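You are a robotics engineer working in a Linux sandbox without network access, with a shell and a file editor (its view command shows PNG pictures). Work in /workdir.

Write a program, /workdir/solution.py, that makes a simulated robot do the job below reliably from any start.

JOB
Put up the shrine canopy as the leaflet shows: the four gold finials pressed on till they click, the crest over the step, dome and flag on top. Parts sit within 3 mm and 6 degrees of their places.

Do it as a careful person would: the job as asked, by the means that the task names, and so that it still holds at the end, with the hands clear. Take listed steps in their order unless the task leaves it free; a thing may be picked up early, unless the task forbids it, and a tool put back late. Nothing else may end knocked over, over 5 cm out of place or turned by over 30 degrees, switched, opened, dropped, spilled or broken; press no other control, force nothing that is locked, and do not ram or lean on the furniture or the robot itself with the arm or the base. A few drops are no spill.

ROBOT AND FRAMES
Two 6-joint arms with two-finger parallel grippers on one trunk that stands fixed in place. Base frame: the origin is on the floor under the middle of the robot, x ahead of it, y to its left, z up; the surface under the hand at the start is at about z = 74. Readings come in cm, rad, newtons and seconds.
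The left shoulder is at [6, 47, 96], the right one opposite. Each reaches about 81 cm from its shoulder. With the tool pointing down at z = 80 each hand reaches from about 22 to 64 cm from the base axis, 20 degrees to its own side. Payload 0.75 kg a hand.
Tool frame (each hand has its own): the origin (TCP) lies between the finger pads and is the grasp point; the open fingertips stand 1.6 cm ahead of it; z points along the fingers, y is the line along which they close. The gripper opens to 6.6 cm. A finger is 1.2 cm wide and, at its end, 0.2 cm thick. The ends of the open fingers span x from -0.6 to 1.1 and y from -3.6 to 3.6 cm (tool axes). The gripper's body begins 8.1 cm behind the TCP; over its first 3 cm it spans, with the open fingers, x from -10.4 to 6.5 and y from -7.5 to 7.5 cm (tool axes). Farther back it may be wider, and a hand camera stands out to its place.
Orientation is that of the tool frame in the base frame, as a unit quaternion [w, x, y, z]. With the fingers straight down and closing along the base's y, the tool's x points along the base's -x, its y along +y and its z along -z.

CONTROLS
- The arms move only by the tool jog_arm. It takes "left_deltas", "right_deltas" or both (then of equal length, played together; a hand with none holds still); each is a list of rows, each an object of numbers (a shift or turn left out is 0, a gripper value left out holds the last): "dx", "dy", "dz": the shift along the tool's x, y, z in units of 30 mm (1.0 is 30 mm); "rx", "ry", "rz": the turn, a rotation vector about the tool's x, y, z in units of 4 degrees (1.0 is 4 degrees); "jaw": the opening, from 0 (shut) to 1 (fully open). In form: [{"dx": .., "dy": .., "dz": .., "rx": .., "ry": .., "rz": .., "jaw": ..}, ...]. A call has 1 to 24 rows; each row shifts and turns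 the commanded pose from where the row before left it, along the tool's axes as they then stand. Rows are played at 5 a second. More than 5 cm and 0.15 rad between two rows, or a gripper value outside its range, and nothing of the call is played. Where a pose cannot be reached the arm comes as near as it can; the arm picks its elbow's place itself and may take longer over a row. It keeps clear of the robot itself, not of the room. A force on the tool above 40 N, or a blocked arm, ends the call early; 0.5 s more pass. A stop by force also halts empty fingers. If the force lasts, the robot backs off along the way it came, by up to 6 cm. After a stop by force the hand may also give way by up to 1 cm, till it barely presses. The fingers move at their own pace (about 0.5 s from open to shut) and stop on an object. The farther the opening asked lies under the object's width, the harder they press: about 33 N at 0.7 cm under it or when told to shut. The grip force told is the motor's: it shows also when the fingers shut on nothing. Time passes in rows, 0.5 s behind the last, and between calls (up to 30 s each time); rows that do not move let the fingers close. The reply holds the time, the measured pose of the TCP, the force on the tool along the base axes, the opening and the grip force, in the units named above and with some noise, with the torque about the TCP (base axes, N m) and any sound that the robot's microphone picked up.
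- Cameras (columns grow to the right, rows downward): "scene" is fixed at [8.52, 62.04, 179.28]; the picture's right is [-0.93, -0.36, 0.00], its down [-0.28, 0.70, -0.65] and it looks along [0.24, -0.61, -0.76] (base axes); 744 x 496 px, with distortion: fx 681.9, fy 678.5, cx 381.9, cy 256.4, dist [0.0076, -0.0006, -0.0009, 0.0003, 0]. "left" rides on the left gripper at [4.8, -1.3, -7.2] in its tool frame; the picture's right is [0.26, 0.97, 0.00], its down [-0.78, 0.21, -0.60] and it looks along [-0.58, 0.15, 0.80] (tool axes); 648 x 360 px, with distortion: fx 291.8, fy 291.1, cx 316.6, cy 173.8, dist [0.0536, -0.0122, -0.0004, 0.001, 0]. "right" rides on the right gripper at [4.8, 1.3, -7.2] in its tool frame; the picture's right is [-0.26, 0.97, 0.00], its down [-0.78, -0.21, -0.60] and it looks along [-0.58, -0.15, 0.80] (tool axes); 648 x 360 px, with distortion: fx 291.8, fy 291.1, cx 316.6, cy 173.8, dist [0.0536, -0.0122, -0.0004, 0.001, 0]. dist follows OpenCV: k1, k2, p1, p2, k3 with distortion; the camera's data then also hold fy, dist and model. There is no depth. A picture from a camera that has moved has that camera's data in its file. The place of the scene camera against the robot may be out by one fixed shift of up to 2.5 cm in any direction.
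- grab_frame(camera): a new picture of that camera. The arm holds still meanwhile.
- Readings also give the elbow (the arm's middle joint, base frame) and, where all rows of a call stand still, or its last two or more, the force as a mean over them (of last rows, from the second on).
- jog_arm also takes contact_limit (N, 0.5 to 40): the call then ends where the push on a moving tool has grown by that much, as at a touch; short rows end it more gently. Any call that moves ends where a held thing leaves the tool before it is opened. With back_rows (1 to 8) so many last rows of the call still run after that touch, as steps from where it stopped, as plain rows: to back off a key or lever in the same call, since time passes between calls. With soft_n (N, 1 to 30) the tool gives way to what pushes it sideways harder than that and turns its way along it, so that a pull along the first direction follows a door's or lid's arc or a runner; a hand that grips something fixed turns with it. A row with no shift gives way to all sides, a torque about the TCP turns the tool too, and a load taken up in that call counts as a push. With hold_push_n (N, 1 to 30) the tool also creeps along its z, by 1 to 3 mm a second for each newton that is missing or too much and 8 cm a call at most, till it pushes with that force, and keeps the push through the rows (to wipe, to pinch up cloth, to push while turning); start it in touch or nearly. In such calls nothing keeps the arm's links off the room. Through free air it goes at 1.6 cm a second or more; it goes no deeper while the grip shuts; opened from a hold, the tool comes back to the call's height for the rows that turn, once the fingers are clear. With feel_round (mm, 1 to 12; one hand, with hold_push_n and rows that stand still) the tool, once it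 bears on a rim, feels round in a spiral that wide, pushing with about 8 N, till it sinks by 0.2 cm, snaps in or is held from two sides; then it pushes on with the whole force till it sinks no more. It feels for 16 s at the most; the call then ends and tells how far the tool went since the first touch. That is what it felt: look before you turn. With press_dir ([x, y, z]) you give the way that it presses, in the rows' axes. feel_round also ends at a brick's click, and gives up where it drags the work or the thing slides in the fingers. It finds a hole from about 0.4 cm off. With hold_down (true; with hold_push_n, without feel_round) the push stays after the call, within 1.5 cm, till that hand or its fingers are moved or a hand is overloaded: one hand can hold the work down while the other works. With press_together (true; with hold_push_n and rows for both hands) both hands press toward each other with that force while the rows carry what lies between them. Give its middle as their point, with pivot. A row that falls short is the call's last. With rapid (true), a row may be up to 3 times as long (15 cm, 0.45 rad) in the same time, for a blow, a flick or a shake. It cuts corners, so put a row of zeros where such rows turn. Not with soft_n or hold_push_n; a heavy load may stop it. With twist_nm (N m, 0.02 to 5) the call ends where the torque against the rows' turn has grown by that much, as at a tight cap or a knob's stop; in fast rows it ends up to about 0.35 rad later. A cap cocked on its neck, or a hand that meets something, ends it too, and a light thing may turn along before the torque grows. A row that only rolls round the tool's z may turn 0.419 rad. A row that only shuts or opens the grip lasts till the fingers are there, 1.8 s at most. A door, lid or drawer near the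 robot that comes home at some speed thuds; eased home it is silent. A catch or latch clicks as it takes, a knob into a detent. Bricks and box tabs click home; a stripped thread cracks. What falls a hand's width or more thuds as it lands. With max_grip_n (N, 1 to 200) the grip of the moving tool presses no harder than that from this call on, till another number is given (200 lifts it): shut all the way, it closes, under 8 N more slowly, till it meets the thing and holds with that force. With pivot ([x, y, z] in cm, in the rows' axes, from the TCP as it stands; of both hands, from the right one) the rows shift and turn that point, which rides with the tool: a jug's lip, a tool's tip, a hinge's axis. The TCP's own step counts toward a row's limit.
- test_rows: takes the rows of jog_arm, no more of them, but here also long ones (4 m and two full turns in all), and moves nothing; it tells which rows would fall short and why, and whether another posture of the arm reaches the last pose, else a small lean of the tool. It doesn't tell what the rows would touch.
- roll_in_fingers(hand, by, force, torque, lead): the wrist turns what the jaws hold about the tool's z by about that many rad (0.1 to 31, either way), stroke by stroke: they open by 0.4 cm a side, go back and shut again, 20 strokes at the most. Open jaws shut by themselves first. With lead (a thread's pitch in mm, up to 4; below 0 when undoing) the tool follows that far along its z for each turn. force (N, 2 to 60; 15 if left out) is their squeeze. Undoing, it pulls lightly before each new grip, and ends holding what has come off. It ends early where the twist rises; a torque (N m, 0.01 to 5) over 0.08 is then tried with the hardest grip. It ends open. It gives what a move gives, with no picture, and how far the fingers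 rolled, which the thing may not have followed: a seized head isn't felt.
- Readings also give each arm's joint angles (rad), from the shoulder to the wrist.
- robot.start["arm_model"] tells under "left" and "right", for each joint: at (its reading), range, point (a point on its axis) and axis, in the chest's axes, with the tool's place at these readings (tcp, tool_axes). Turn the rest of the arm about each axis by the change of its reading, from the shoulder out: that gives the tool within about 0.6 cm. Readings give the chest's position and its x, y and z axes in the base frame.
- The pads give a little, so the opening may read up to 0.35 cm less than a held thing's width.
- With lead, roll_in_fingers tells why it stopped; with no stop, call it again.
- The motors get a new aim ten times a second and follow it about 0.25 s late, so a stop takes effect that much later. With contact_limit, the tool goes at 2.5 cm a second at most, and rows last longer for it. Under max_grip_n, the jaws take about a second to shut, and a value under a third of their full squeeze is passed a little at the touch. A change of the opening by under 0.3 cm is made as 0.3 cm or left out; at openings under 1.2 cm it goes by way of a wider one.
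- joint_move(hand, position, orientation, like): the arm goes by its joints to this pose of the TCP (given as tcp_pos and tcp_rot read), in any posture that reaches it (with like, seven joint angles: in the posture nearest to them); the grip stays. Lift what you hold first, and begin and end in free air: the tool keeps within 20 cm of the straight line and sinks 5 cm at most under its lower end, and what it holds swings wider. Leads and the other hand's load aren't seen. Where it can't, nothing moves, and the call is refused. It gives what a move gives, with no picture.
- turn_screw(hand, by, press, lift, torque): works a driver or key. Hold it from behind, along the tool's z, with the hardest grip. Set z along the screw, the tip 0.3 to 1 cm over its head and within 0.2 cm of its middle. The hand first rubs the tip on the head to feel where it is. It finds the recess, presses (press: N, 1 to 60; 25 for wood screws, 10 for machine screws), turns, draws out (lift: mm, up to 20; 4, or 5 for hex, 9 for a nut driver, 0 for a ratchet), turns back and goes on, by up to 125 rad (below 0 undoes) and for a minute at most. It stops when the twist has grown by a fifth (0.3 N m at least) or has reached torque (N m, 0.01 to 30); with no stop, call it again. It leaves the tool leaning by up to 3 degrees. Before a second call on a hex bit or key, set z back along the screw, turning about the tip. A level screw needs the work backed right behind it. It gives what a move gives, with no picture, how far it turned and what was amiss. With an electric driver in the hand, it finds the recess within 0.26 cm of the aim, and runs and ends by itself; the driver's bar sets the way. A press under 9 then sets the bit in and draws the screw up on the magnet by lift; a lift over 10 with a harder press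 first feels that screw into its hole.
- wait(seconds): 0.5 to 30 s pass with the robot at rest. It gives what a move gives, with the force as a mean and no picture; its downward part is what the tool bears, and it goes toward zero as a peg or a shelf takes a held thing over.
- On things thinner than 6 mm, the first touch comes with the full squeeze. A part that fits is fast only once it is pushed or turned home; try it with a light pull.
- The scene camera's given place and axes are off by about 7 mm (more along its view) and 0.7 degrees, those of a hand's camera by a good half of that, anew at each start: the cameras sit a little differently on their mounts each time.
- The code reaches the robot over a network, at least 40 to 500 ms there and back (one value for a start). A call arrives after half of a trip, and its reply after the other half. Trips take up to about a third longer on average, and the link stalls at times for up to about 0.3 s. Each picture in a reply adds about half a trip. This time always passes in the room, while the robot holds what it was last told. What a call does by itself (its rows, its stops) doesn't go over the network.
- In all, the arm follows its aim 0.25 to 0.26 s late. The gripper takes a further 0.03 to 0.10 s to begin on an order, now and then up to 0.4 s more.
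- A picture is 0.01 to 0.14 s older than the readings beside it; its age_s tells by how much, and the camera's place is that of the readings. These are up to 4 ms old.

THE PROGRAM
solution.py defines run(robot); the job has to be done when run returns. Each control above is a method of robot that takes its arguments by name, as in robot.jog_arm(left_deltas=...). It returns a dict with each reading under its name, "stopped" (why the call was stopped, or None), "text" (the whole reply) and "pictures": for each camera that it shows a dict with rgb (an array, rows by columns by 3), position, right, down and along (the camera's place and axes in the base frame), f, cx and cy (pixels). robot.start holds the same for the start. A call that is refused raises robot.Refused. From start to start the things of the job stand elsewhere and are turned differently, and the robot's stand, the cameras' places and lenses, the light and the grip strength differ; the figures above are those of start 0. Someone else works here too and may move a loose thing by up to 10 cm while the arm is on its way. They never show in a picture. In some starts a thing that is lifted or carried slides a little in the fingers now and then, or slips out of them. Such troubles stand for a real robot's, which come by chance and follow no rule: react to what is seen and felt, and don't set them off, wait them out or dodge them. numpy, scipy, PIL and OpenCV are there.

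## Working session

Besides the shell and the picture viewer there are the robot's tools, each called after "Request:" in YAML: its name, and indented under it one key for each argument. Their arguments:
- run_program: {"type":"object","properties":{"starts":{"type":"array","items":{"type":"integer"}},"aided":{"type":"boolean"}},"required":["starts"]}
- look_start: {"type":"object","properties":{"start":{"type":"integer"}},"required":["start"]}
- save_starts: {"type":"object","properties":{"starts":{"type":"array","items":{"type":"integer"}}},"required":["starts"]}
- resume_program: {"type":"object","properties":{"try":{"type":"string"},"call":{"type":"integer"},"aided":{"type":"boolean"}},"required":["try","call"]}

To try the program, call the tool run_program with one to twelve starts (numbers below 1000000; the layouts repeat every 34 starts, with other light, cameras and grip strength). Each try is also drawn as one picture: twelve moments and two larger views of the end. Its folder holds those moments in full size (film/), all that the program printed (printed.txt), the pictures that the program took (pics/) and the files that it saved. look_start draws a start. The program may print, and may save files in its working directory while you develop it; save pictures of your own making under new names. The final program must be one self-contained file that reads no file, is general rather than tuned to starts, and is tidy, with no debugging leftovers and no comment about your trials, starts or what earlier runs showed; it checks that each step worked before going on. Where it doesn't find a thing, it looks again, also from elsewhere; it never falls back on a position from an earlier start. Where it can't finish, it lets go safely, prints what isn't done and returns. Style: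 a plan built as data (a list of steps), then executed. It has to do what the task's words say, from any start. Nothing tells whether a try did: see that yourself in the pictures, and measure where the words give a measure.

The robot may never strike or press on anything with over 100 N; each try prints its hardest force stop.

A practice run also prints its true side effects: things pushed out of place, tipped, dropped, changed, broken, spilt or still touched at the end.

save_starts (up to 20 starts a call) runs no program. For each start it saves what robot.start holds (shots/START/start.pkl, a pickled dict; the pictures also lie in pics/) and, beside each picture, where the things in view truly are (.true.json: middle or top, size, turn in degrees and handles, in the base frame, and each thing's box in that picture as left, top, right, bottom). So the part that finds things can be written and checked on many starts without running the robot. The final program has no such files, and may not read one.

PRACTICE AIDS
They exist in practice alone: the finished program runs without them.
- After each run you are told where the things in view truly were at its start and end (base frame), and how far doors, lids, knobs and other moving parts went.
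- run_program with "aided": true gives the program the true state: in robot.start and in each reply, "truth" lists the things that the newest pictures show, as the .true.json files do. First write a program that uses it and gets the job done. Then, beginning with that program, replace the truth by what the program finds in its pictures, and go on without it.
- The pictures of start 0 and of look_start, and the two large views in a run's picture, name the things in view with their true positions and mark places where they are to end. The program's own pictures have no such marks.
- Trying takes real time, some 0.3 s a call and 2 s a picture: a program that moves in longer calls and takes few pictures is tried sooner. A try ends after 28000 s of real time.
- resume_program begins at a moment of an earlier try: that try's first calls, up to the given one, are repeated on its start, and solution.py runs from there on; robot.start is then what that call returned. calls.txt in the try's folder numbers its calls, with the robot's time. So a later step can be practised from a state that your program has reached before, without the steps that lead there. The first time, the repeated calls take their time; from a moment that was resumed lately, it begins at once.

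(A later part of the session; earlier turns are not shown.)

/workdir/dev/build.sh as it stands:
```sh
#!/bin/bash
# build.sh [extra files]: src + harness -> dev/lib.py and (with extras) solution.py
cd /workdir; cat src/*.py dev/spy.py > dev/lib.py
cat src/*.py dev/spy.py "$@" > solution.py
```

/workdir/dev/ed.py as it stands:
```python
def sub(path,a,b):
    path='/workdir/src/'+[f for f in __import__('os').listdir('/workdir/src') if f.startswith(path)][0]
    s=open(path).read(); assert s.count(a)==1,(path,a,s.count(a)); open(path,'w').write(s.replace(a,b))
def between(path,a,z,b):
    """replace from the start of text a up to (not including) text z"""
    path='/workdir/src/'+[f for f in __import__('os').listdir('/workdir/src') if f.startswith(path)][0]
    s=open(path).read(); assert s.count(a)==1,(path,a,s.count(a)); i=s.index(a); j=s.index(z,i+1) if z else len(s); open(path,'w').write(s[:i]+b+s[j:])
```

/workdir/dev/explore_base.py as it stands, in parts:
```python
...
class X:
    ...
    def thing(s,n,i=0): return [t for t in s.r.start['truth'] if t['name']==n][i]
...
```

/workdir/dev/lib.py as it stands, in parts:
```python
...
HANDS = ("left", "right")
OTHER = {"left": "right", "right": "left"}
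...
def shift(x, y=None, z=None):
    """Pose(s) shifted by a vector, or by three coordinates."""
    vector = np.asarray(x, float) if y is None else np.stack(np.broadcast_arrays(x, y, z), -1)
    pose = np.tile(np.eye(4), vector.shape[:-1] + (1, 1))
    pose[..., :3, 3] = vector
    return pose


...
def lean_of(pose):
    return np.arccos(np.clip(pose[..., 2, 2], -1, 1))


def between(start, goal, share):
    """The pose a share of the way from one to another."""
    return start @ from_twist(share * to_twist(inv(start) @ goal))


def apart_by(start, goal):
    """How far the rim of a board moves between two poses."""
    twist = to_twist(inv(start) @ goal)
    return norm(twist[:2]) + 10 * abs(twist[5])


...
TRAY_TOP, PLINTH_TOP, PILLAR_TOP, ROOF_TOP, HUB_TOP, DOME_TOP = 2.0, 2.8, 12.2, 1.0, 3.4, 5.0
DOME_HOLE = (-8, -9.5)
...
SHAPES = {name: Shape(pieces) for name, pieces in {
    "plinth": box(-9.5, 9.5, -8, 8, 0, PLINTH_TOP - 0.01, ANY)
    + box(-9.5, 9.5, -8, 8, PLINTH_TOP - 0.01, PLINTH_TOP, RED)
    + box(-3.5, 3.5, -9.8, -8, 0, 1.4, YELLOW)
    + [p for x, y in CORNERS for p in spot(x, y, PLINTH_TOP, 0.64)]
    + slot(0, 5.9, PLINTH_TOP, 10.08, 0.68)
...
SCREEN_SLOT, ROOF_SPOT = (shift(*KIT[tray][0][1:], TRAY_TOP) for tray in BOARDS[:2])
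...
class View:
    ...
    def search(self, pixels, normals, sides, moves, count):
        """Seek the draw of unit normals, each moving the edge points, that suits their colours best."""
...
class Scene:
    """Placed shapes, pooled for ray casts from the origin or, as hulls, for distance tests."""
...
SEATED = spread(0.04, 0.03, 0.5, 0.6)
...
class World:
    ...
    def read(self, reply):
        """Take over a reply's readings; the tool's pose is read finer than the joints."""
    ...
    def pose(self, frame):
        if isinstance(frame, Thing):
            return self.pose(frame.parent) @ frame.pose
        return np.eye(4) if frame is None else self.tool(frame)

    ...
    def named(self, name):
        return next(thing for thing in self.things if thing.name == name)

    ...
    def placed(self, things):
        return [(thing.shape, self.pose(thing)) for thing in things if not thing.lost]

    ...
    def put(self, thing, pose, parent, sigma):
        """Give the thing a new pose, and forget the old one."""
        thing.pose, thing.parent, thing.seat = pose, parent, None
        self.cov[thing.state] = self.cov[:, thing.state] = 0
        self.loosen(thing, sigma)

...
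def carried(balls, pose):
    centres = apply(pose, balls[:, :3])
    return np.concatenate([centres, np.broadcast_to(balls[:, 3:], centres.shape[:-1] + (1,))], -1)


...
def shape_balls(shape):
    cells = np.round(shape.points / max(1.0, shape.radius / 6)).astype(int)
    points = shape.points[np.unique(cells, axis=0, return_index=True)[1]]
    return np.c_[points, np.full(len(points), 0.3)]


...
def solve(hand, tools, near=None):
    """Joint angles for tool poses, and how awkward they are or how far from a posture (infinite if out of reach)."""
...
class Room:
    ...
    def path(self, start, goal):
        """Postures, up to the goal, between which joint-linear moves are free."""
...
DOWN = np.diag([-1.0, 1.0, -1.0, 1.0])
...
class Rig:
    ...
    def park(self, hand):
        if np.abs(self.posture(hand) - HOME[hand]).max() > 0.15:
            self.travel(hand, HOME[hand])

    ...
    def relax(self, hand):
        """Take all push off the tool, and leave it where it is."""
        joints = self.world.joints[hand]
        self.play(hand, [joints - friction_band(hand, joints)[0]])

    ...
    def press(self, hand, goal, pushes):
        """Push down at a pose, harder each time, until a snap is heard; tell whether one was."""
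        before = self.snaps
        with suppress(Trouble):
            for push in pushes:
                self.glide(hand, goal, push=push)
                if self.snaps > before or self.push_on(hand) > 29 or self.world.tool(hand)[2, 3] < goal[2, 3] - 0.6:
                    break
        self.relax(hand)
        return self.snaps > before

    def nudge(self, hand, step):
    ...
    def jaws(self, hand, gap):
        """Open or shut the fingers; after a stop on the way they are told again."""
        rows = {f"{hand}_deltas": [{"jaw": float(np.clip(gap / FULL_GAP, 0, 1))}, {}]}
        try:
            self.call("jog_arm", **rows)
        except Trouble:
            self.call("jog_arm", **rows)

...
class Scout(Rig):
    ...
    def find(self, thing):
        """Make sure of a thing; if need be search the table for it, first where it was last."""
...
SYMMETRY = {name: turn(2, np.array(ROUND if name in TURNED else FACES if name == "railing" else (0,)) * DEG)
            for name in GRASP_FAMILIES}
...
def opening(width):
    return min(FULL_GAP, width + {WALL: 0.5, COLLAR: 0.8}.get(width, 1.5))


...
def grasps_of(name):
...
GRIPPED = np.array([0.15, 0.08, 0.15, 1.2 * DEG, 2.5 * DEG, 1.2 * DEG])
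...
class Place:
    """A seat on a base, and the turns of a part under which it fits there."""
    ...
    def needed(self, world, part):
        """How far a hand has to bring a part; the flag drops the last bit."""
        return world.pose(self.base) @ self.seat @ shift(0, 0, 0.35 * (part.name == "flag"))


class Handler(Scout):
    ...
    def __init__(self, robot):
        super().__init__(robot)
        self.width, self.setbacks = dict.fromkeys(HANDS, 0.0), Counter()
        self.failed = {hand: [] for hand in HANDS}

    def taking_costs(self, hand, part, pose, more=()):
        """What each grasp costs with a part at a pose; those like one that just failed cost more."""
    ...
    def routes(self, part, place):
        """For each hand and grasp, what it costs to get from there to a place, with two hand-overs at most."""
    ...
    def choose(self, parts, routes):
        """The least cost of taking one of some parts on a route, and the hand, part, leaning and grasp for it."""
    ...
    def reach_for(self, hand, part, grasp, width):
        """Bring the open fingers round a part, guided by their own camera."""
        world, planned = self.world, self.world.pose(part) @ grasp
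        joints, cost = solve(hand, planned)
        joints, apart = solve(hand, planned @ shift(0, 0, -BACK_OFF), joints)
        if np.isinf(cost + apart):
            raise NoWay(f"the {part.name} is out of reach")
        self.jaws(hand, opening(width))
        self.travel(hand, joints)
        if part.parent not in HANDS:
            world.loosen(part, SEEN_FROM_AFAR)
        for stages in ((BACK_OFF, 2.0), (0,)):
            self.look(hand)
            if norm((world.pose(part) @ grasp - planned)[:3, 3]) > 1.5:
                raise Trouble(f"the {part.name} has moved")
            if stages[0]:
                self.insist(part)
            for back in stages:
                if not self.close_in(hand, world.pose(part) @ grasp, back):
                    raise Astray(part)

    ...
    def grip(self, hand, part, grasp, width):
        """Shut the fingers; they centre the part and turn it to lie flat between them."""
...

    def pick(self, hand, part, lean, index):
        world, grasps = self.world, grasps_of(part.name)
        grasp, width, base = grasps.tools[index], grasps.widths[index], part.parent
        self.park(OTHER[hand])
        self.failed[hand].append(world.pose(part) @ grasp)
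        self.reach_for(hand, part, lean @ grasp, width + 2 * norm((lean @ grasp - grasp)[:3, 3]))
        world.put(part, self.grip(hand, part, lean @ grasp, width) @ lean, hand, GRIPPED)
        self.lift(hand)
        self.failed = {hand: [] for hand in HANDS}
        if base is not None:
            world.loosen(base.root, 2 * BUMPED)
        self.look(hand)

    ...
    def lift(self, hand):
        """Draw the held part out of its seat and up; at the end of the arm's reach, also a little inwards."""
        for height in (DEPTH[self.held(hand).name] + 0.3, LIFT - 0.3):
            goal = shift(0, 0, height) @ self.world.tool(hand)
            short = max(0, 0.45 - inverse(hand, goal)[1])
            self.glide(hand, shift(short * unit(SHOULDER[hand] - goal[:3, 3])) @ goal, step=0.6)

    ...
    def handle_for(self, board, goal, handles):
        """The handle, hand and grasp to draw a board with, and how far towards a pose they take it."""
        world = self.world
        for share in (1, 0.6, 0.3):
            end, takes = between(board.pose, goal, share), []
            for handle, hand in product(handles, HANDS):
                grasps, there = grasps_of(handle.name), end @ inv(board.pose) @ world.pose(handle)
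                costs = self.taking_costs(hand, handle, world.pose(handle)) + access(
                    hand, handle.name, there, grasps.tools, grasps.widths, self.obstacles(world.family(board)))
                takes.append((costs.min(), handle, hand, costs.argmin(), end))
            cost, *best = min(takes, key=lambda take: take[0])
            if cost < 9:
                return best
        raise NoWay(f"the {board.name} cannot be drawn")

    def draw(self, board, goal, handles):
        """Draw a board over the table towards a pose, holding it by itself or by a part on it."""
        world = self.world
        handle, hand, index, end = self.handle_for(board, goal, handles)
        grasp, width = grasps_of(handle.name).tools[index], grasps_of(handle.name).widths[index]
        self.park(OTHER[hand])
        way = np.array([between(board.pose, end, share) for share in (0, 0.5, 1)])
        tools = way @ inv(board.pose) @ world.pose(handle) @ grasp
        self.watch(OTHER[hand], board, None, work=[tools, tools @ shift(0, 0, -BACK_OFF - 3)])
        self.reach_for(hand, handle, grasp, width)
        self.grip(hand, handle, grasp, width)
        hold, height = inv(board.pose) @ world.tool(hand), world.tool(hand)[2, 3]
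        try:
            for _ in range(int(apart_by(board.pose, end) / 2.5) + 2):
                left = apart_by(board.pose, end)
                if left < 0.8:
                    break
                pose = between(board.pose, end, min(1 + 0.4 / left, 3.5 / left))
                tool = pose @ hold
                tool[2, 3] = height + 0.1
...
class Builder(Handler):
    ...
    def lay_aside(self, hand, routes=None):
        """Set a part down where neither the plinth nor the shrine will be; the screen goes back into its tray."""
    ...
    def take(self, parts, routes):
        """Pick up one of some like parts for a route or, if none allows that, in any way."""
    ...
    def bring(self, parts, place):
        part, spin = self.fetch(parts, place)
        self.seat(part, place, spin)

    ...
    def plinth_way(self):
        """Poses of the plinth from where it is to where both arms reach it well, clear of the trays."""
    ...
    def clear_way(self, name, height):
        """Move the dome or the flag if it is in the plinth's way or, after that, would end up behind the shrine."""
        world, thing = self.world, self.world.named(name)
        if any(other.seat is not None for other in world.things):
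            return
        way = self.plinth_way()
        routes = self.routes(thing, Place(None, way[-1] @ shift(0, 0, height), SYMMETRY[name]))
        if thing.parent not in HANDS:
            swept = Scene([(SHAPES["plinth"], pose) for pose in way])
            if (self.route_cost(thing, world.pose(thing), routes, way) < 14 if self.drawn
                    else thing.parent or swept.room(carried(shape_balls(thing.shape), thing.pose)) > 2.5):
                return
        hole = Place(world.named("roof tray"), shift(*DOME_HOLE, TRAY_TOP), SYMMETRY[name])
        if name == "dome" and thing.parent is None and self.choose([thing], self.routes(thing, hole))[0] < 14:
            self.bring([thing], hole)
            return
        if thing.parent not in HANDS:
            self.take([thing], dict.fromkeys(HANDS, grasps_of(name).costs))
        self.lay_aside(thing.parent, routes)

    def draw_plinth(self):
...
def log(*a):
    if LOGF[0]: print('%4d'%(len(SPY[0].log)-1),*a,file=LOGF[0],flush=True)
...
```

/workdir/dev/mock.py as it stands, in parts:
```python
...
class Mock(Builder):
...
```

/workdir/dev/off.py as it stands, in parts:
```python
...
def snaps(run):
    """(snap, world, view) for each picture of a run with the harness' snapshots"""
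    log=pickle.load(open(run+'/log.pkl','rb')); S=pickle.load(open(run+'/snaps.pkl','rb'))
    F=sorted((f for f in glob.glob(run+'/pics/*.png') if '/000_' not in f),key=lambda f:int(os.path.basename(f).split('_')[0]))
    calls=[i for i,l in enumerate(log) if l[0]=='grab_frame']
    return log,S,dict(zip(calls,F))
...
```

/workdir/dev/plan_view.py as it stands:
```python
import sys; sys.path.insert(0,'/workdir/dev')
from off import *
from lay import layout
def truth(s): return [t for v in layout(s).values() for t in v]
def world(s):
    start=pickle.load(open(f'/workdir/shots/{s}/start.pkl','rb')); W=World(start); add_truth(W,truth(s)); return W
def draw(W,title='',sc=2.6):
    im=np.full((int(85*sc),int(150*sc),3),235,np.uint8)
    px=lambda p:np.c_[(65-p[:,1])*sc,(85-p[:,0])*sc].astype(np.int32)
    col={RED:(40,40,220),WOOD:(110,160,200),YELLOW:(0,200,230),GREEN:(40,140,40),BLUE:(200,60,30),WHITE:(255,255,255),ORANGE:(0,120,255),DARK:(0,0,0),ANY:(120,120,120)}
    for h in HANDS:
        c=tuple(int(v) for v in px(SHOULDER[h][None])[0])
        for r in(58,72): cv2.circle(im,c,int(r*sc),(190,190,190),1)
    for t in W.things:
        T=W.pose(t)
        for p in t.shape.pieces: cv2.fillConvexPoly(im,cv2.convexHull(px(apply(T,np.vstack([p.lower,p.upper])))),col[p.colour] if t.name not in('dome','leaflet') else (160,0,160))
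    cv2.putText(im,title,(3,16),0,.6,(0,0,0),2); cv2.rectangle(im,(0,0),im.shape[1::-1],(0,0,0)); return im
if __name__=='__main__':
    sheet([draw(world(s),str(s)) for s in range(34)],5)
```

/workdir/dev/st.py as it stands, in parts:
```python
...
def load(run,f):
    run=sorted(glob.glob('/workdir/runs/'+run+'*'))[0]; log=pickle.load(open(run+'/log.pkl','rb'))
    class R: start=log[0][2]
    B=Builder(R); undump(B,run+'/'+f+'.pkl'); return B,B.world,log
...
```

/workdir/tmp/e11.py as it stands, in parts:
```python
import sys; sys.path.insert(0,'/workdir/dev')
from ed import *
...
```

View /workdir/tmp/m1.png

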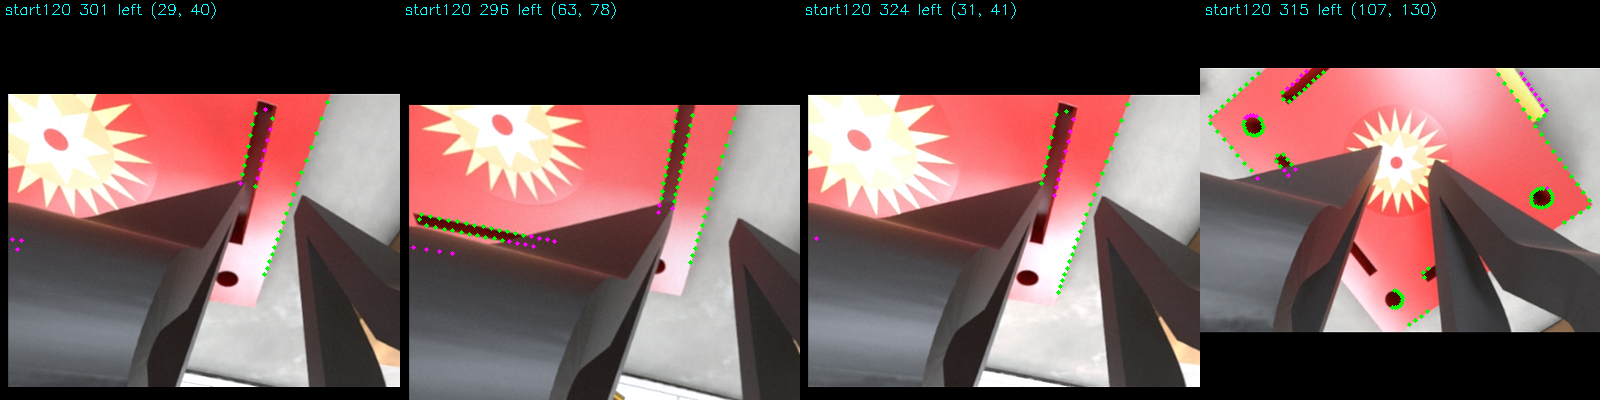

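```bash
cd /workdir && sed -n 1,62p src/70_grasps.py; sed -n 116,126p src/20_shapes.py; python3 - <<'EOF'
import pickle,numpy as np,glob
for run in sorted(glob.glob('/workdir/runs/039*')):
    P=pickle.load(open(run+'/log.pkl','rb')); out=[]
    for k,(n,a,r) in enumerate(P):
        for h in('left','right'):
            rows=a.get(h+'_deltas')
            if rows and 0.25<rows[0].get('jaw',0)<0.34 and 'refused' not in r: out.append('%s%.2f>%.2f(%.1f)'%(h[0],rows[0]['jaw']*6.6,r[h+'_finger_gap'],P[k-1][2].get(h+'_finger_gap',-1)))
    print(run[-3:],' '.join(out[:6]))
EOF
```

```text
# ---------------------------------------------------------------- grasps

ROUND, FACES = range(0, 360, 15), (0, 180)
# Two widths leave little room for the fingers: the wall between a slot and the plinth's edge, and the flag's collar.
WALL, COLLAR = 1.76, 1.3
# Point between the pads, its lead over the TCP, width, sides, leans from the part's axis, cost.
GRASP_FAMILIES = {
    "plinth": [((x, y, PLINTH_TOP - 0.35), 1.35, WALL, sides, range(0, 41, 10), 0)
               for x, y, sides in ((0, 7.12, FACES), (-8.62, 0, (90, 270)), (8.62, 0, (90, 270)))],
    "screen": [((0, 0, 8.3), 0, 0.6, FACES, range(0, 46, 15), 0)]
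    + [family for side, sign in ((0, -1), (180, 1)) for family in (
        ((sign * 3.4, 0, 7.6), 0, 0.6, (side,), range(15, 91, 15), 0.3),
        ((sign * 4.9, 0, 7.6), 0.5, 0.6, (side,), range(45, 91, 15), 1.2),
        ((sign * 3.8, 0, 4.0), 0, 0.6, (side,), range(45, 121, 15), 0.6))],
    "railing": [((0, 0, 2.6), 0.3, 0.6, FACES, range(0, 61, 15), 0)]
    + [((x, 0, 3.25), 1.1, 0.6, FACES, (0, 8, 16), 1.0) for x in (-3, -1.5, 0, 1.5, 3)]
    + [((x, 0, 2.6), 0.3, 0.6, (side,), range(0, 106, 15), 0.6) for side, x in ((0, -2.8), (180, 2.8))],
    "crest": [((0, 0, 1.9), 0.4, 0.6, FACES, range(0, 61, 15), 0)]
    + [((x, 0, 1.2), 0.8, 0.6, (side,), range(30, 121, 15), 1.0) for side, x in ((0, -3.0), (180, 3.0))],
    "pillar": [((0, 0, 11.8), 0, 2.2, ROUND, range(0, 91, 15), 0.6),
               ((0, 0, 6.9), 0, 1.7, ROUND, range(45, 121, 15), 0),
               ((0, 0, 0.6), 0.3, 2.2, ROUND, range(90, 151, 30), 1.5)],
    "roof": [((0, 0, 2.6), 0.9, 5.2, ROUND, (0, 12, 22, 32, 45), 0)],
    "finial": [((0, 0, 1.35), 0.7, 2.1, ROUND, range(0, 121, 15), 0)],
    "dome": [((0, 0, 4.75), 1.25, 1.8, ROUND, range(0, 31, 15), 0),
             ((0, 0, 1.6), 0.4, 5.4, ROUND, range(0, 166, 15), 6.0),
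             ((0, 0, -0.65), 1.2, 1.6, ROUND, range(105, 181, 15), 0)],
    "flag": [((0, 0, 0.65), 1.15, COLLAR, ROUND, range(0, 136, 15), 0),
             ((0, 0, 4.4), 0.5, 0.5, FACES, range(0, 91, 15), 1.0),
             ((0, 0, 0.35), 1.4, COLLAR, ROUND, (45, 55, 65, 75), 0.8),
             ((0, 0, 0.65), 1.3, COLLAR, ROUND, (80, 90, 100), 0.8),
             ((0, 0, 0.95), 1.4, COLLAR, ROUND, (105, 115, 125, 135), 0.8)],
}
SYMMETRY = {name: turn(2, np.array(ROUND if name in TURNED else FACES if name == "railing" else (0,)) * DEG)
            for name in GRASP_FAMILIES}
# How deep each part goes into its seat.
DEPTH = {"plinth": 0, "screen": 1.4, "railing": 1.4, "pillar": 1.4, "roof": 2.0,
         "finial": 1.0, "crest": 1.0, "dome": 1.2, "flag": 1.4}
BACK_OFF, LIFT, HAND_OVER = 5.0, 3.0, 5.0


def opening(width):
    return min(FULL_GAP, width + {WALL: 0.5, COLLAR: 0.8}.get(width, 1.5))


def leant(point, side, lean, roll, lead):
    """The tool's pose with a point so far ahead of its TCP, leant from the upright to a side and rolled (degrees)."""
    return shift(point) @ turn(2, side * DEG) @ turn(1, -lean * DEG) @ DOWN @ turn(2, roll * DEG) @ shift(0, 0, -lead)


@dataclass
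class Grasps:
    """Poses of the tool in a part's frame; those of one kind differ by a symmetry of the part."""
    tools: np.ndarray
    widths: np.ndarray
    costs: np.ndarray
    kinds: np.ndarray

    def best_of_kind(self, costs):
        best = np.full(self.kinds.max() + 1, np.inf)
        np.minimum.at(best, self.kinds, costs)
        return best[self.kinds]
DOME_HOLE = (-8, -9.5)
SUN = [Piece(ring(3.9, 0.3), ring(3.9, 0.304), ANY, "blank")] + spot(0, 0, 0.305, 0.48, RED)

SHAPES = {name: Shape(pieces) for name, pieces in {
    "plinth": box(-9.5, 9.5, -8, 8, 0, PLINTH_TOP - 0.01, ANY)
    + box(-9.5, 9.5, -8, 8, PLINTH_TOP - 0.01, PLINTH_TOP, RED)
    + box(-3.5, 3.5, -9.8, -8, 0, 1.4, YELLOW)
    + [p for x, y in CORNERS for p in spot(x, y, PLINTH_TOP, 0.64)]
    + slot(0, 5.9, PLINTH_TOP, 10.08, 0.68)
    + slot(-7.4, 0, PLINTH_TOP, 0.68, 6.48) + slot(7.4, 0, PLINTH_TOP, 0.68, 6.48)
    + [Piece(ring(3.2, PLINTH_TOP), ring(3.2, PLINTH_TOP + 0.004), ANY, "blank")],
120 
121 l2.10>2.08(6.6) l2.09>2.10(0.5) r2.09>2.08(0.5) l2.10>2.10(2.1) l2.09>2.08(0.5) r2.10>2.11(6.6)
122 l2.10>2.11(0.5) l2.10>2.11(2.1) r2.10>2.23(-1.0) l2.10>2.08(0.5) r2.10>2.08(0.5) l2.10>2.08(0.5)
123 l2.10>2.15(6.6) l2.13>2.10(0.5) l2.10>2.10(2.1) l2.10>2.10(0.5) l2.10>2.10(0.5) r2.10>2.15(6.6)
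124 l2.10>2.10(6.6) l2.10>2.10(0.5) l2.10>2.10(2.1) l2.08>2.09(0.5) l2.10>2.09(2.1) l2.08>2.09(0.5)
125 r2.10>2.10(-1.0) r2.10>2.23(2.2) r2.10>2.06(-1.0) l2.10>2.10(0.5) r2.10>2.10(0.5) r2.10>2.10(-1.0)
126 l2.10>2.07(6.6) l2.10>2.10(0.5) l2.10>2.10(2.1) r2.10>2.23(-1.0) l2.09>2.09(0.5) r2.09>2.09(0.5)
127 l2.10>2.11(6.6) l2.09>2.11(0.5) r2.09>2.09(0.5) r2.10>2.09(-1.0) r2.09>2.09(0.5) l2.10>2.11(2.1)
128 l2.11>2.11(0.5) l2.10>2.11(2.1) r2.10>2.21(-1.0) l2.09>2.08(0.5) r2.09>2.08(0.5) l2.10>2.08(2.1)
129 r2.10>2.23(2.2) r2.12>2.12(0.5) r2.09>2.09(0.5) r2.09>2.09(0.5) r2.10>2.15(3.5) r2.09>2.09(0.5)
130 r2.10>2.06(-1.0) l2.10>2.10(6.6) l2.10>2.10(0.5) l2.10>2.10(2.1) r2.10>2.22(-1.0) l2.10>2.10(0.5)
131 l2.10>2.13(6.6) l2.10>2.08(0.5) l2.11>2.11(0.5) l2.10>2.11(2.1) r2.10>2.21(-1.0) l2.09>2.08(0.5)
```

```bash
cd /workdir && tail -12 runs/039_start129/log.txt | cut -c1-190; grep -B6 -A3 "TROUBLE" runs/039_start124/log.txt | cut -c1-200;  grep -B6 "TROUBLE" runs/039_start127/log.txt | cut -c1-200; grep -B4 -A3 "TROUBLE" runs/039_start125/log.txt | cut -c1-200
```

```text
 872    tip [-0.01 -0.01 -0.49] rot [ 0.16  0.28 -0.11] [10.4, 8.5, 3.9] 31/39 41/43 55/61 52/57 [([36.6, -23.4, 100.4], 2)]
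 875    tip [-0.04 -0.01 -1.32] rot [ 0.14  0.23 -0.06] [1.4, -0.5, 6.1] 32/40 34/39 56/59 44/49 [([36.6, -23.4, 99.6], 2)]
 891    confirm flag True 20/29 [ 36.82 -22.13  97.44] rel [-0.02  0.01  4.96 -0.73  0.06  0.07]
 891    seated [-0.02  0.01 -0.04 -0.73  0.06  0.07] 20/29 [([36.7, -23.3, 99.5], 0)]
 891 == look the shrine over t 1188.5 cpu 205
 897    relocated flag [70 72] [ 36.86 -22.14  97.43] 0.82491613405033
 897 !! TROUBLE the flag is not where it was | inspect
 906    confirm plinth True 438/583 [ 36.8  -22.16  73.97] rel None
 913    confirm flag True 20/30 [ 36.83 -22.11  97.43] rel [-0.03  0.03  4.95 -0.58 -0.16  1.29]
 919    insist [('plinth', '277/315', array([ 36.8 , -22.16,  73.97,   0.14,  -0.19, -89.98])), ('roof', '277/315', array([-0.01,  0.02, 15.04, -0.04,  0.02,  0.13])), ('crest', '0/0', array
 925    insist [('plinth', '270/288', array([ 36.8 , -22.15,  73.97,   0.15,  -0.19, -89.99])), ('roof', '267/285', array([-0.01,  0.02, 15.04, -0.04,  0.02,  0.14])), ('crest', '38/40', arr
 927 END t 1265.5 cpu 232
 613       close 5.0 True [-0.01 -0.07  0.08] [10.4, -6.6, -3.3]
 614       close 2.0 True [ 0.02 -0.06 -0.01] [3.7, -1.2, 5.5]
 616       close 0 True [ 0.04 -0.04  0.04] [3.3, -1.5, 5.4]
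 630    tip [ 0.07 -0.06  2.99] rot [ 0.22 -0.16 -0.14] [-9.5, 9.9, -1.8] 39/51 13/14 57/71 139/146 [([43.2, 7.5, 95.7], 1)]
 633    tip [ 0.09 -0.04  1.24] rot [ 0.11 -0.15 -0.14] [3.1, -4.3, 5.9] 36/49 10/12 40/48 122/134 [([43.2, 7.5, 93.9], 1)]
 636 TEXT jog_arm left hand out of reach, approached as far as the arm can: row 3 (row 3: the arm would meet the other arm; short by 0.7 cm and 0.0 rad)
 636 !! TROUBLE an arm fell short of its aim | fit bring new seat run enter slide new glide play call
 649    tip [-0.03 -0.08  2.84] rot [-0.17  0.4   0.06] [1.1, 0.6, 3.6] 36/52 11/14 56/68 116/132 [([43.2, 7.6, 95.5], 0)]
 652    tip [ 0.1  -0.03  1.22] rot [-0.1   0.11 -0.02] [11.2, -13.7, 4.1] 36/52 10/14 49/55 106/122 [([43.2, 7.5, 93.9], 0)]
 657    tip [-0.03 -0.02 -0.48] rot [0.04 0.12 0.23] [8.9, -8.9, 1.2] 35/55 14/15 35/36 95/109 [([43.3, 7.6, 92.2], 0)]
 223    tip [-0.04 -0.02 -0.62] rot [0.91 6.01 0.04] [7.6, 4.3, -0.5] 11/17 38/57 50/80 38/59 [([36.1, -21.0, 79.1], 5)]
 226    tip [ 0.03  0.   -0.56] rot [-0.29  0.21  0.19] [-4.6, -5.0, 2.0] 13/16 39/57 48/55 45/65 [([36.3, -21.1, 78.8], 1)]
 229    tip [-0.1  -0.01 -1.4 ] rot [ 0.17  0.17 -0.22] [-4.9, -3.6, 6.7] 18/27 48/68 47/55 40/51 [([36.4, -21.1, 78.0], 1)]
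 243    relocated railing [37 38] [ 36.12 -21.16  76.88] 2.4452783374115414
 246    relocated railing [45 62] [ 36.12 -21.27  76.88] 2.943295861305892
 249    confirm railing True 50/74 [ 36.12 -21.29  77.13] rel [  7.4    0.06   3.13  -1.99   2.58 -89.77]
 249 !! TROUBLE the railing does not sit in its place | fit bring new seat
  87    set_down right
 100    confirm flag True 69/73 [ 29.62 -78.36  75.  ] rel None
 100 == get the dome out of the way t 181.7 cpu 80
 100 dome right 10 0.0 [0. 0. 6.]
 105 !! TROUBLE the dome is not where it was | clear_way bring fetch take new pick reach_for _ins insist
 111    confirm dome False 4/101 [ 32.74 -31.72  75.27] rel None
 120    confirm dome True 94/97 [ 33.6  -20.67  77.56] rel None
 120 dome right 545 90.0 [0.  0.4 1.6]
```

```bash
cd /workdir && python3 - <<'EOF'
import pickle,numpy as np,glob,re
for run in sorted(glob.glob('/workdir/runs/03[1-9]*')):
    try: L=open(run+'/log.txt').read().split('\n')
    except: continue
    ev=[(int(l[:4]),l.split()[2],l) for l in L if re.search(r'relocated (railing|screen|crest|flag)',l)]
    if not ev: continue
    S=pickle.load(open(run+'/snaps.pkl','rb')); P=pickle.load(open(run+'/log.pkl','rb')); prev=-99
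    for k,name,l in ev:
        first=k-prev>12; prev=k
        if not first: continue
        s=[s for s in S if s['call']==k]
        pos=np.array([float(x) for x in re.findall(r'\[([^\]]*)\]',l)[-1].split()])
        if not s or pos[2]<76.3: continue
        t=min([t for t in s[0]['things'] if t[0]==name],key=lambda t:np.linalg.norm(t[1][:3,3]-pos))
        T=[(u['centre'][2],u['tilt']) for u in P[k][2].get('truth') or [] if name in u['name'] and np.linalg.norm(np.array(u['centre'][:2])-pos[:2])<3]
        print(run[14:17],run[23:],k,name,'%.2f'%(t[2][0]/max(1,t[2][1])),t[2],re.findall(r'[\[(]([^\])]*)',l)[0],T)
EOF
```

```text
031 1 751 crest 0.83 (25, 30) 25 30 [(91.6, 0)]
031 2 189 screen 0.95 (42, 44) 42 44 [(81.5, 0)]
031 23 257 screen 0.43 (47, 110)  47 110 [(81.5, 0)]
031 3 197 screen 0.40 (42, 105)  42 105 [(81.5, 0)]
031 3 256 screen 0.47 (40, 86) 40 86 [(81.5, 0)]
031 32 217 screen 0.74 (35, 47) 35 47 [(81.5, 0)]
031 33 381 railing 0.72 (38, 53) 38 53 [(78.0, 0)]
031 5 263 railing 0.84 (54, 64) 54 64 [(78.0, 0)]
031 5 325 railing 0.73 (47, 64) 47 64 [(78.0, 0)]
032 34 232 screen 0.93 (62, 67) 62 67 [(81.5, 0)]
032 44 227 screen 0.83 (38, 46) 38 46 [(81.5, 0)]
032 45 171 screen 0.77 (46, 60) 46 60 [(81.5, 0)]
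032 48 260 railing 0.74 (34, 46) 34 46 [(78.0, 0)]
032 48 319 railing 0.65 (24, 37) 24 37 [(78.0, 0)]
033 36 196 screen 0.78 (32, 41) 32 41 [(81.5, 0)]
033 36 262 railing 0.51 (26, 51) 26 51 [(78.0, 0)]
033 44 803 screen 0.91 (50, 55) 50 55 [(81.5, 5)]
034 36 195 screen 1.00 (42, 42) 42 42 [(81.5, 0)]
034 44 584 screen 0.95 (55, 58) 55 58 [(81.5, 5)]
034 44 605 screen 0.62 (47, 76) 47 76 [(81.5, 0)]
034 44 943 crest 0.97 (29, 30) 29 30 [(91.6, 0)]
034 50 213 screen 1.00 (53, 53) 53 53 [(81.5, 0)]
034 50 276 railing 0.82 (41, 50) 41 50 [(78.0, 0)]
034 50 333 railing 1.00 (30, 30) 30 30 [(78.0, 0)]
034 50 521 screen 0.93 (51, 55) 51 55 [(81.5, 0)]
034 51 225 screen 0.98 (44, 45) 44 45 [(81.5, 0)]
034 52 515 screen 0.69 (49, 71) 49 71 [(81.5, 5)]
034 53 200 screen 0.94 (49, 52) 49 52 [(81.5, 0)]
034 53 380 railing 0.95 (35, 37) 35 37 [(78.0, 0)]
034 57 266 screen 0.68 (25, 37) 25 37 [(81.5, 0)]
034 57 573 screen 0.64 (39, 61) 39 61 [(81.5, 5)]
035 100 209 screen 0.89 (32, 36) 51 54 []
035 102 159 screen 0.94 (44, 47) 69 70 []
035 106 380 railing 0.92 (48, 52) 82 90 []
035 107 365 screen 1.00 (71, 71) 106 106 []
035 107 493 railing 0.43 (33, 76) 33 42 []
035 108 262 screen 1.00 (51, 51) 80 81 []
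035 108 391 railing 1.00 (39, 39) 64 64 []
035 109 354 railing 0.86 (49, 57) 81 86 []
035 111 401 railing 0.63 (41, 65) 63 72 []
036 104 200 screen 0.96 (44, 46) 72 75 [(81.5, 0)]
036 104 524 screen 0.98 (49, 50) 95 98 [(81.5, 0)]
036 112 239 screen 1.00 (43, 43) 71 71 [(81.5, 0)]
036 112 1180 crest 0.83 (19, 23) 42 46 [(91.6, 0)]
036 113 228 screen 1.00 (54, 54) 96 97 [(81.5, 0)]
036 113 348 railing 1.00 (44, 44) 67 67 [(78.0, 0)]
036 114 722 screen 0.65 (24, 37) 36 38 [(81.5, 0)]
036 115 231 screen 0.98 (63, 64) 106 109 [(81.5, 0)]
036 115 444 railing 0.50 (36, 72) 73 91 [(78.0, 0)]
036 116 288 railing 0.62 (29, 47) 51 63 [(78.0, 0)]
036 116 437 railing 0.58 (21, 36) 45 62 [(78.0, 0)]
036 116 498 railing 0.64 (25, 39) 60 71 [(78.0, 0)]
036 116 850 screen 1.00 (81, 81) 121 123 [(81.5, 0)]
037 116 270 railing 0.53 (31, 58) 58 77 [(78.0, 0)]
037 116 338 railing 0.52 (34, 65) 58 77 [(78.0, 0)]
037 116 397 railing 0.72 (33, 46) 57 70 [(78.0, 0)]
037 119 332 railing 0.54 (14, 26) 36 49 [(78.0, 0)]
038 119 272 railing 0.71 (53, 75) 79 88 [(78.0, 0)]
038 119 396 railing 0.71 (17, 24) 34 38 [(78.0, 0)]
038 93 495 screen 0.92 (66, 72) 109 114 [(81.5, 0)]
039 122 494 screen 0.73 (30, 41) 44 45 [(81.5, 0)]
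039 123 468 screen 0.70 (23, 33) 39 42 [(81.5, 0)]
039 123 893 flag 0.73 (48, 66) 68 72 [(99.4, 0)]
039 124 161 screen 0.95 (35, 37) 59 61 [(81.5, 0)]
039 124 295 railing 0.56 (32, 57) 54 72 [(78.0, 0)]
039 125 427 railing 0.86 (37, 43) 59 61 [(78.0, 0)]
039 125 492 railing 0.76 (31, 41) 54 65 [(78.0, 0)]
039 126 544 screen 0.63 (53, 84) 61 65 [(81.5, 0)]
039 127 175 screen 0.87 (41, 47) 62 63 [(81.5, 0)]
039 127 243 railing 0.50 (21, 42) 37 38 [(78.0, 0)]
039 127 557 screen 0.92 (60, 65) 91 95 [(81.5, 0)]
039 129 275 railing 0.40 (18, 45) 40 42 [(78.0, 0)]
039 129 897 flag 0.77 (53, 69) 70 72 [(99.5, 0)]
039 130 248 screen 0.96 (45, 47) 68 69 [(81.5, 0)]
039 131 856 crest 0.82 (23, 28) 36 38 [(91.6, 0)]
```

```bash
cd /workdir && cat > tmp/e12.py <<'EOF'
import sys; sys.path.insert(0,'/workdir/dev')
from ed import *
sub('80','''        world, planned = self.world, self.world.pose(part) @ grasp
        joints, cost = solve(hand, planned)
''','''        world, planned = self.world, self.world.pose(part) @ grasp
        joints, cost = solve(hand, planned)
''')
between('80','''    def pick(self, hand, part, lean, index):''','''        if base is not None:''','''    def lay_hold(self, hand, part, grasp, width, play=0):
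        """Reach for a part and grip it. A hand whose last tries failed aims a little to one side or the other."""
        tries = len(self.failed[hand])
        self.failed[hand].append(self.world.pose(part) @ grasp)
        self.reach_for(hand, part, grasp @ shift(0, 0.2 * min(tries, 1) * (-1) ** tries, 0), width + play)
        return self.grip(hand, part, grasp, width)

    def forget_failures(self):
        self.failed = {hand: [] for hand in HANDS}

    def pick(self, hand, part, lean, index):
        world, grasps = self.world, grasps_of(part.name)
        grasp, width, base = grasps.tools[index], grasps.widths[index], part.parent
        self.park(OTHER[hand])
        held = self.lay_hold(hand, part, lean @ grasp, width, 2 * norm((lean @ grasp - grasp)[:3, 3]))
        world.put(part, held @ lean, hand, GRIPPED)
        self.lift(hand)
        self.forget_failures()
''')
sub('80','''        self.failed = {hand: [] for hand in HANDS}

    def taking_costs''','''        self.forget_failures()

    def taking_costs''')
sub('80','''            if cost < 9:
''','''            if cost < 9 + 4 * max(map(len, self.failed.values())):
''')
sub('80','''        self.reach_for(hand, handle, grasp, width)
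        self.grip(hand, handle, grasp, width)
''','''        self.lay_hold(hand, handle, grasp, width)
''')
sub('80','''            self.relax(hand)
            self.jaws(hand, opening(width))
        finally:''','''            self.forget_failures()
            self.relax(hand)
            self.jaws(hand, opening(width))
        finally:''')
sub('90','''        hole = Place(world.named("roof tray"), shift(*DOME_HOLE, TRAY_TOP), SYMMETRY[name])
        if name == "dome" and thing.parent is None and self.choose([thing], self.routes(thing, hole))[0] < 14:
            self.bring([thing], hole)
            return
        if thing.parent not in HANDS:
            self.take([thing], dict.fromkeys(HANDS, grasps_of(name).costs))
        self.lay_aside(thing.parent, routes)
''','''        if name == "dome" and thing.parent is None and self.stow_dome(thing):
            return
        if thing.parent not in HANDS:
            self.take([thing], dict.fromkeys(HANDS, grasps_of(name).costs))
        self.lay_aside(thing.parent, routes)

    def stow_dome(self, dome):
        """Put the dome into its hole in the roof's tray, if that is free and within reach; tell whether it was."""
        world, roof = self.world, self.world.named("roof")
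        hole = Place(world.named("roof tray"), shift(*DOME_HOLE, TRAY_TOP), SYMMETRY["dome"])
        self.find(roof)
        room = Scene(world.placed([roof])).room(carried(shape_balls(dome.shape), hole.needed(world, dome)))
        if room < 0.3 or self.choose([dome], self.routes(dome, hole))[0] >= 14:
            return False
        self.bring([dome], hole)
        return True
''')
EOF
python3 tmp/e12.py && grep -n "ROOF_SPOT\|DOME_HOLE" src/20_shapes.py; grep -n "def room" -A14 src/30_vision.py src/20_shapes.py | cut -c1-160; bash dev/build.sh; cat > tmp/t1.py <<'EOF'
import sys; sys.path.insert(0,'/workdir/dev')
from lib import *
for d in (0,0.5,1,2,3):
    print(d,Scene([(SHAPES['roof'],shift(-d,-d,0)@ROOF_SPOT)]).room(carried(shape_balls(SHAPES['dome']),shift(*DOME_HOLE,TRAY_TOP))))
EOF
python3 tmp/t1.py
```

```text
116:DOME_HOLE = (-8, -9.5)
157:    + spot(*DOME_HOLE, TRAY_TOP, 0.84) + spot(-2, -9.5, TRAY_TOP, 0.29),
170:SCREEN_SLOT, ROOF_SPOT = (shift(*KIT[tray][0][1:], TRAY_TOP) for tray in BOARDS[:2])
src/30_vision.py:175:    def room(self, balls, limit=3.0):
src/30_vision.py-176-        """Least distance from each set of balls (..., n, 4) to the shapes, up to a limit."""
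src/30_vision.py-177-        flat = balls.reshape(-1, 4).astype(np.float32)
src/30_vision.py-178-        out = np.full(len(flat), limit, np.float32)
src/30_vision.py-179-        low, high = flat[:, :3].min(0), flat[:, :3].max(0)
src/30_vision.py-180-        apart = norm(self.balls[:, :3] - np.clip(self.balls[:, :3], low, high), axis=1)
src/30_vision.py-181-        for owner in np.unique(self.owners[self.solid & (apart < self.balls[:, 3] + flat[:, 3].max() + limit)]):
src/30_vision.py-182-            mine = np.nonzero(self.solid & (self.owners == owner))[0]
src/30_vision.py-183-            middle = self.balls[mine, :3].mean(0)
src/30_vision.py-184-            extent = (norm(self.balls[mine, :3] - middle, axis=1) + self.balls[mine, 3]).max()
src/30_vision.py-185-            near = np.nonzero(norm(flat[:, :3] - middle, axis=1) < extent + flat[:, 3] + limit)[0]
src/30_vision.py-186-            some = flat[near]
src/30_vision.py-187-            for k in mine:
src/30_vision.py-188-                close = np.nonzero(((some[:, :3] - self.balls[k, :3]) ** 2).sum(1)
src/30_vision.py-189-                                   < (some[:, 3] + self.balls[k, 3] + limit) ** 2)[0]
0 3.0
0.5 2.9744718
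1 2.4744718
2 1.4744718
3 0.47447175
```

```bash
cd /workdir && cat > tmp/e13.py <<'EOF'
import sys; sys.path.insert(0,'/workdir/dev')
from ed import *
sub('80','''        tries = len(self.failed[hand])
''','''        aside = (0, 0.2, -0.2)[len(self.failed[hand]) % 3]
''')
sub('80','''grasp @ shift(0, 0.2 * min(tries, 1) * (-1) ** tries, 0), width + play)''','''grasp @ shift(0, aside, 0), width + play)''')
sub('80','''A hand whose last tries failed aims a little to one side or the other."""''','''A hand whose last tries failed aims a little to one side, then the other."""''')
EOF
python3 tmp/e13.py; awk 'length>120' src/*.py; bash dev/build.sh; cat > tmp/t2.py <<'EOF'
import sys; sys.path.insert(0,'/workdir/dev')
from mock import *
# which grasps does the drawing try in turn if each fails?
for n in (18,3,7,13,29):
    M=Mock(n); W=M.world; pl=W.named('plinth'); out=[]
    for name in ('dome','flag'): W.put(W.named(name),shift(40,-85,75),None,SEATED)
    goal=M.plinth_way()[-1]
    for k in range(8):
        try: handle,hand,i,end=M.handle_for(pl,goal,[pl])
        except NoWay: out.append('noway'); break
        g=grasps_of('plinth').tools[i]; M.failed[hand].append(W.pose(pl)@g); out.append('%s(%d,%d)l%d/%.0f'%(hand[0],g[0,3],g[1,3],np.degrees(lean_of(g@DOWN)).round(),apart_by(pl.pose,end)))
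    print(n,' '.join(out))
EOF
OMP_NUM_THREADS=1 python3 tmp/t2.py; FAST=1 OMP_NUM_THREADS=1 timeout 500 python3 dev/mock.py 7 18 2>&1 | tail -3
```

```text
18 l(-8,0)l0/12 r(8,0)l10/12 l(-8,0)l0/12 r(8,0)l10/12 l(0,7)l30/12 l(0,7)l30/12 l(-8,0)l30/12 r(8,0)l10/12
3 r(8,0)l10/19 r(-8,0)l20/19 r(-8,0)l20/19 r(8,0)l20/19 r(8,0)l0/19 r(-8,0)l20/19 r(-8,0)l20/19 r(8,0)l20/19
7 r(8,0)l0/14 r(8,0)l0/14 r(-8,0)l20/14 r(-8,0)l30/14 r(8,0)l10/14 r(8,0)l10/14 r(-8,0)l30/14 r(-8,0)l30/14
13 r(8,0)l0/15 r(8,0)l0/15 r(-8,0)l40/15 r(-8,0)l30/15 r(8,0)l20/15 r(8,0)l30/15 r(0,7)l40/15 r(0,7)l40/15
29 r(8,0)l20/12 r(8,0)l30/12 r(8,0)l30/12 r(8,0)l20/12 l(-8,0)l40/12 l(-8,0)l40/12 r(8,0)l20/12 r(8,0)l30/12
7 cpu 58 108 doR0 DRAW-pl flR90 DOWN DRAW-pa scL45 > raR16 raL45 > piR30 piR45 piR75 piL30 roR0 fiR0 fiR15 fiR30 fiL30 crR0 doR0 flR105 > > OK
18 cpu 16 83 doR0 DRAW-pl scL15 raL30 raL30 piL30 piL0 piL15 piL0 roR12 fiL30 fiL15 fiL0 fiL0 crR0 doR15 flR120 > OK
```

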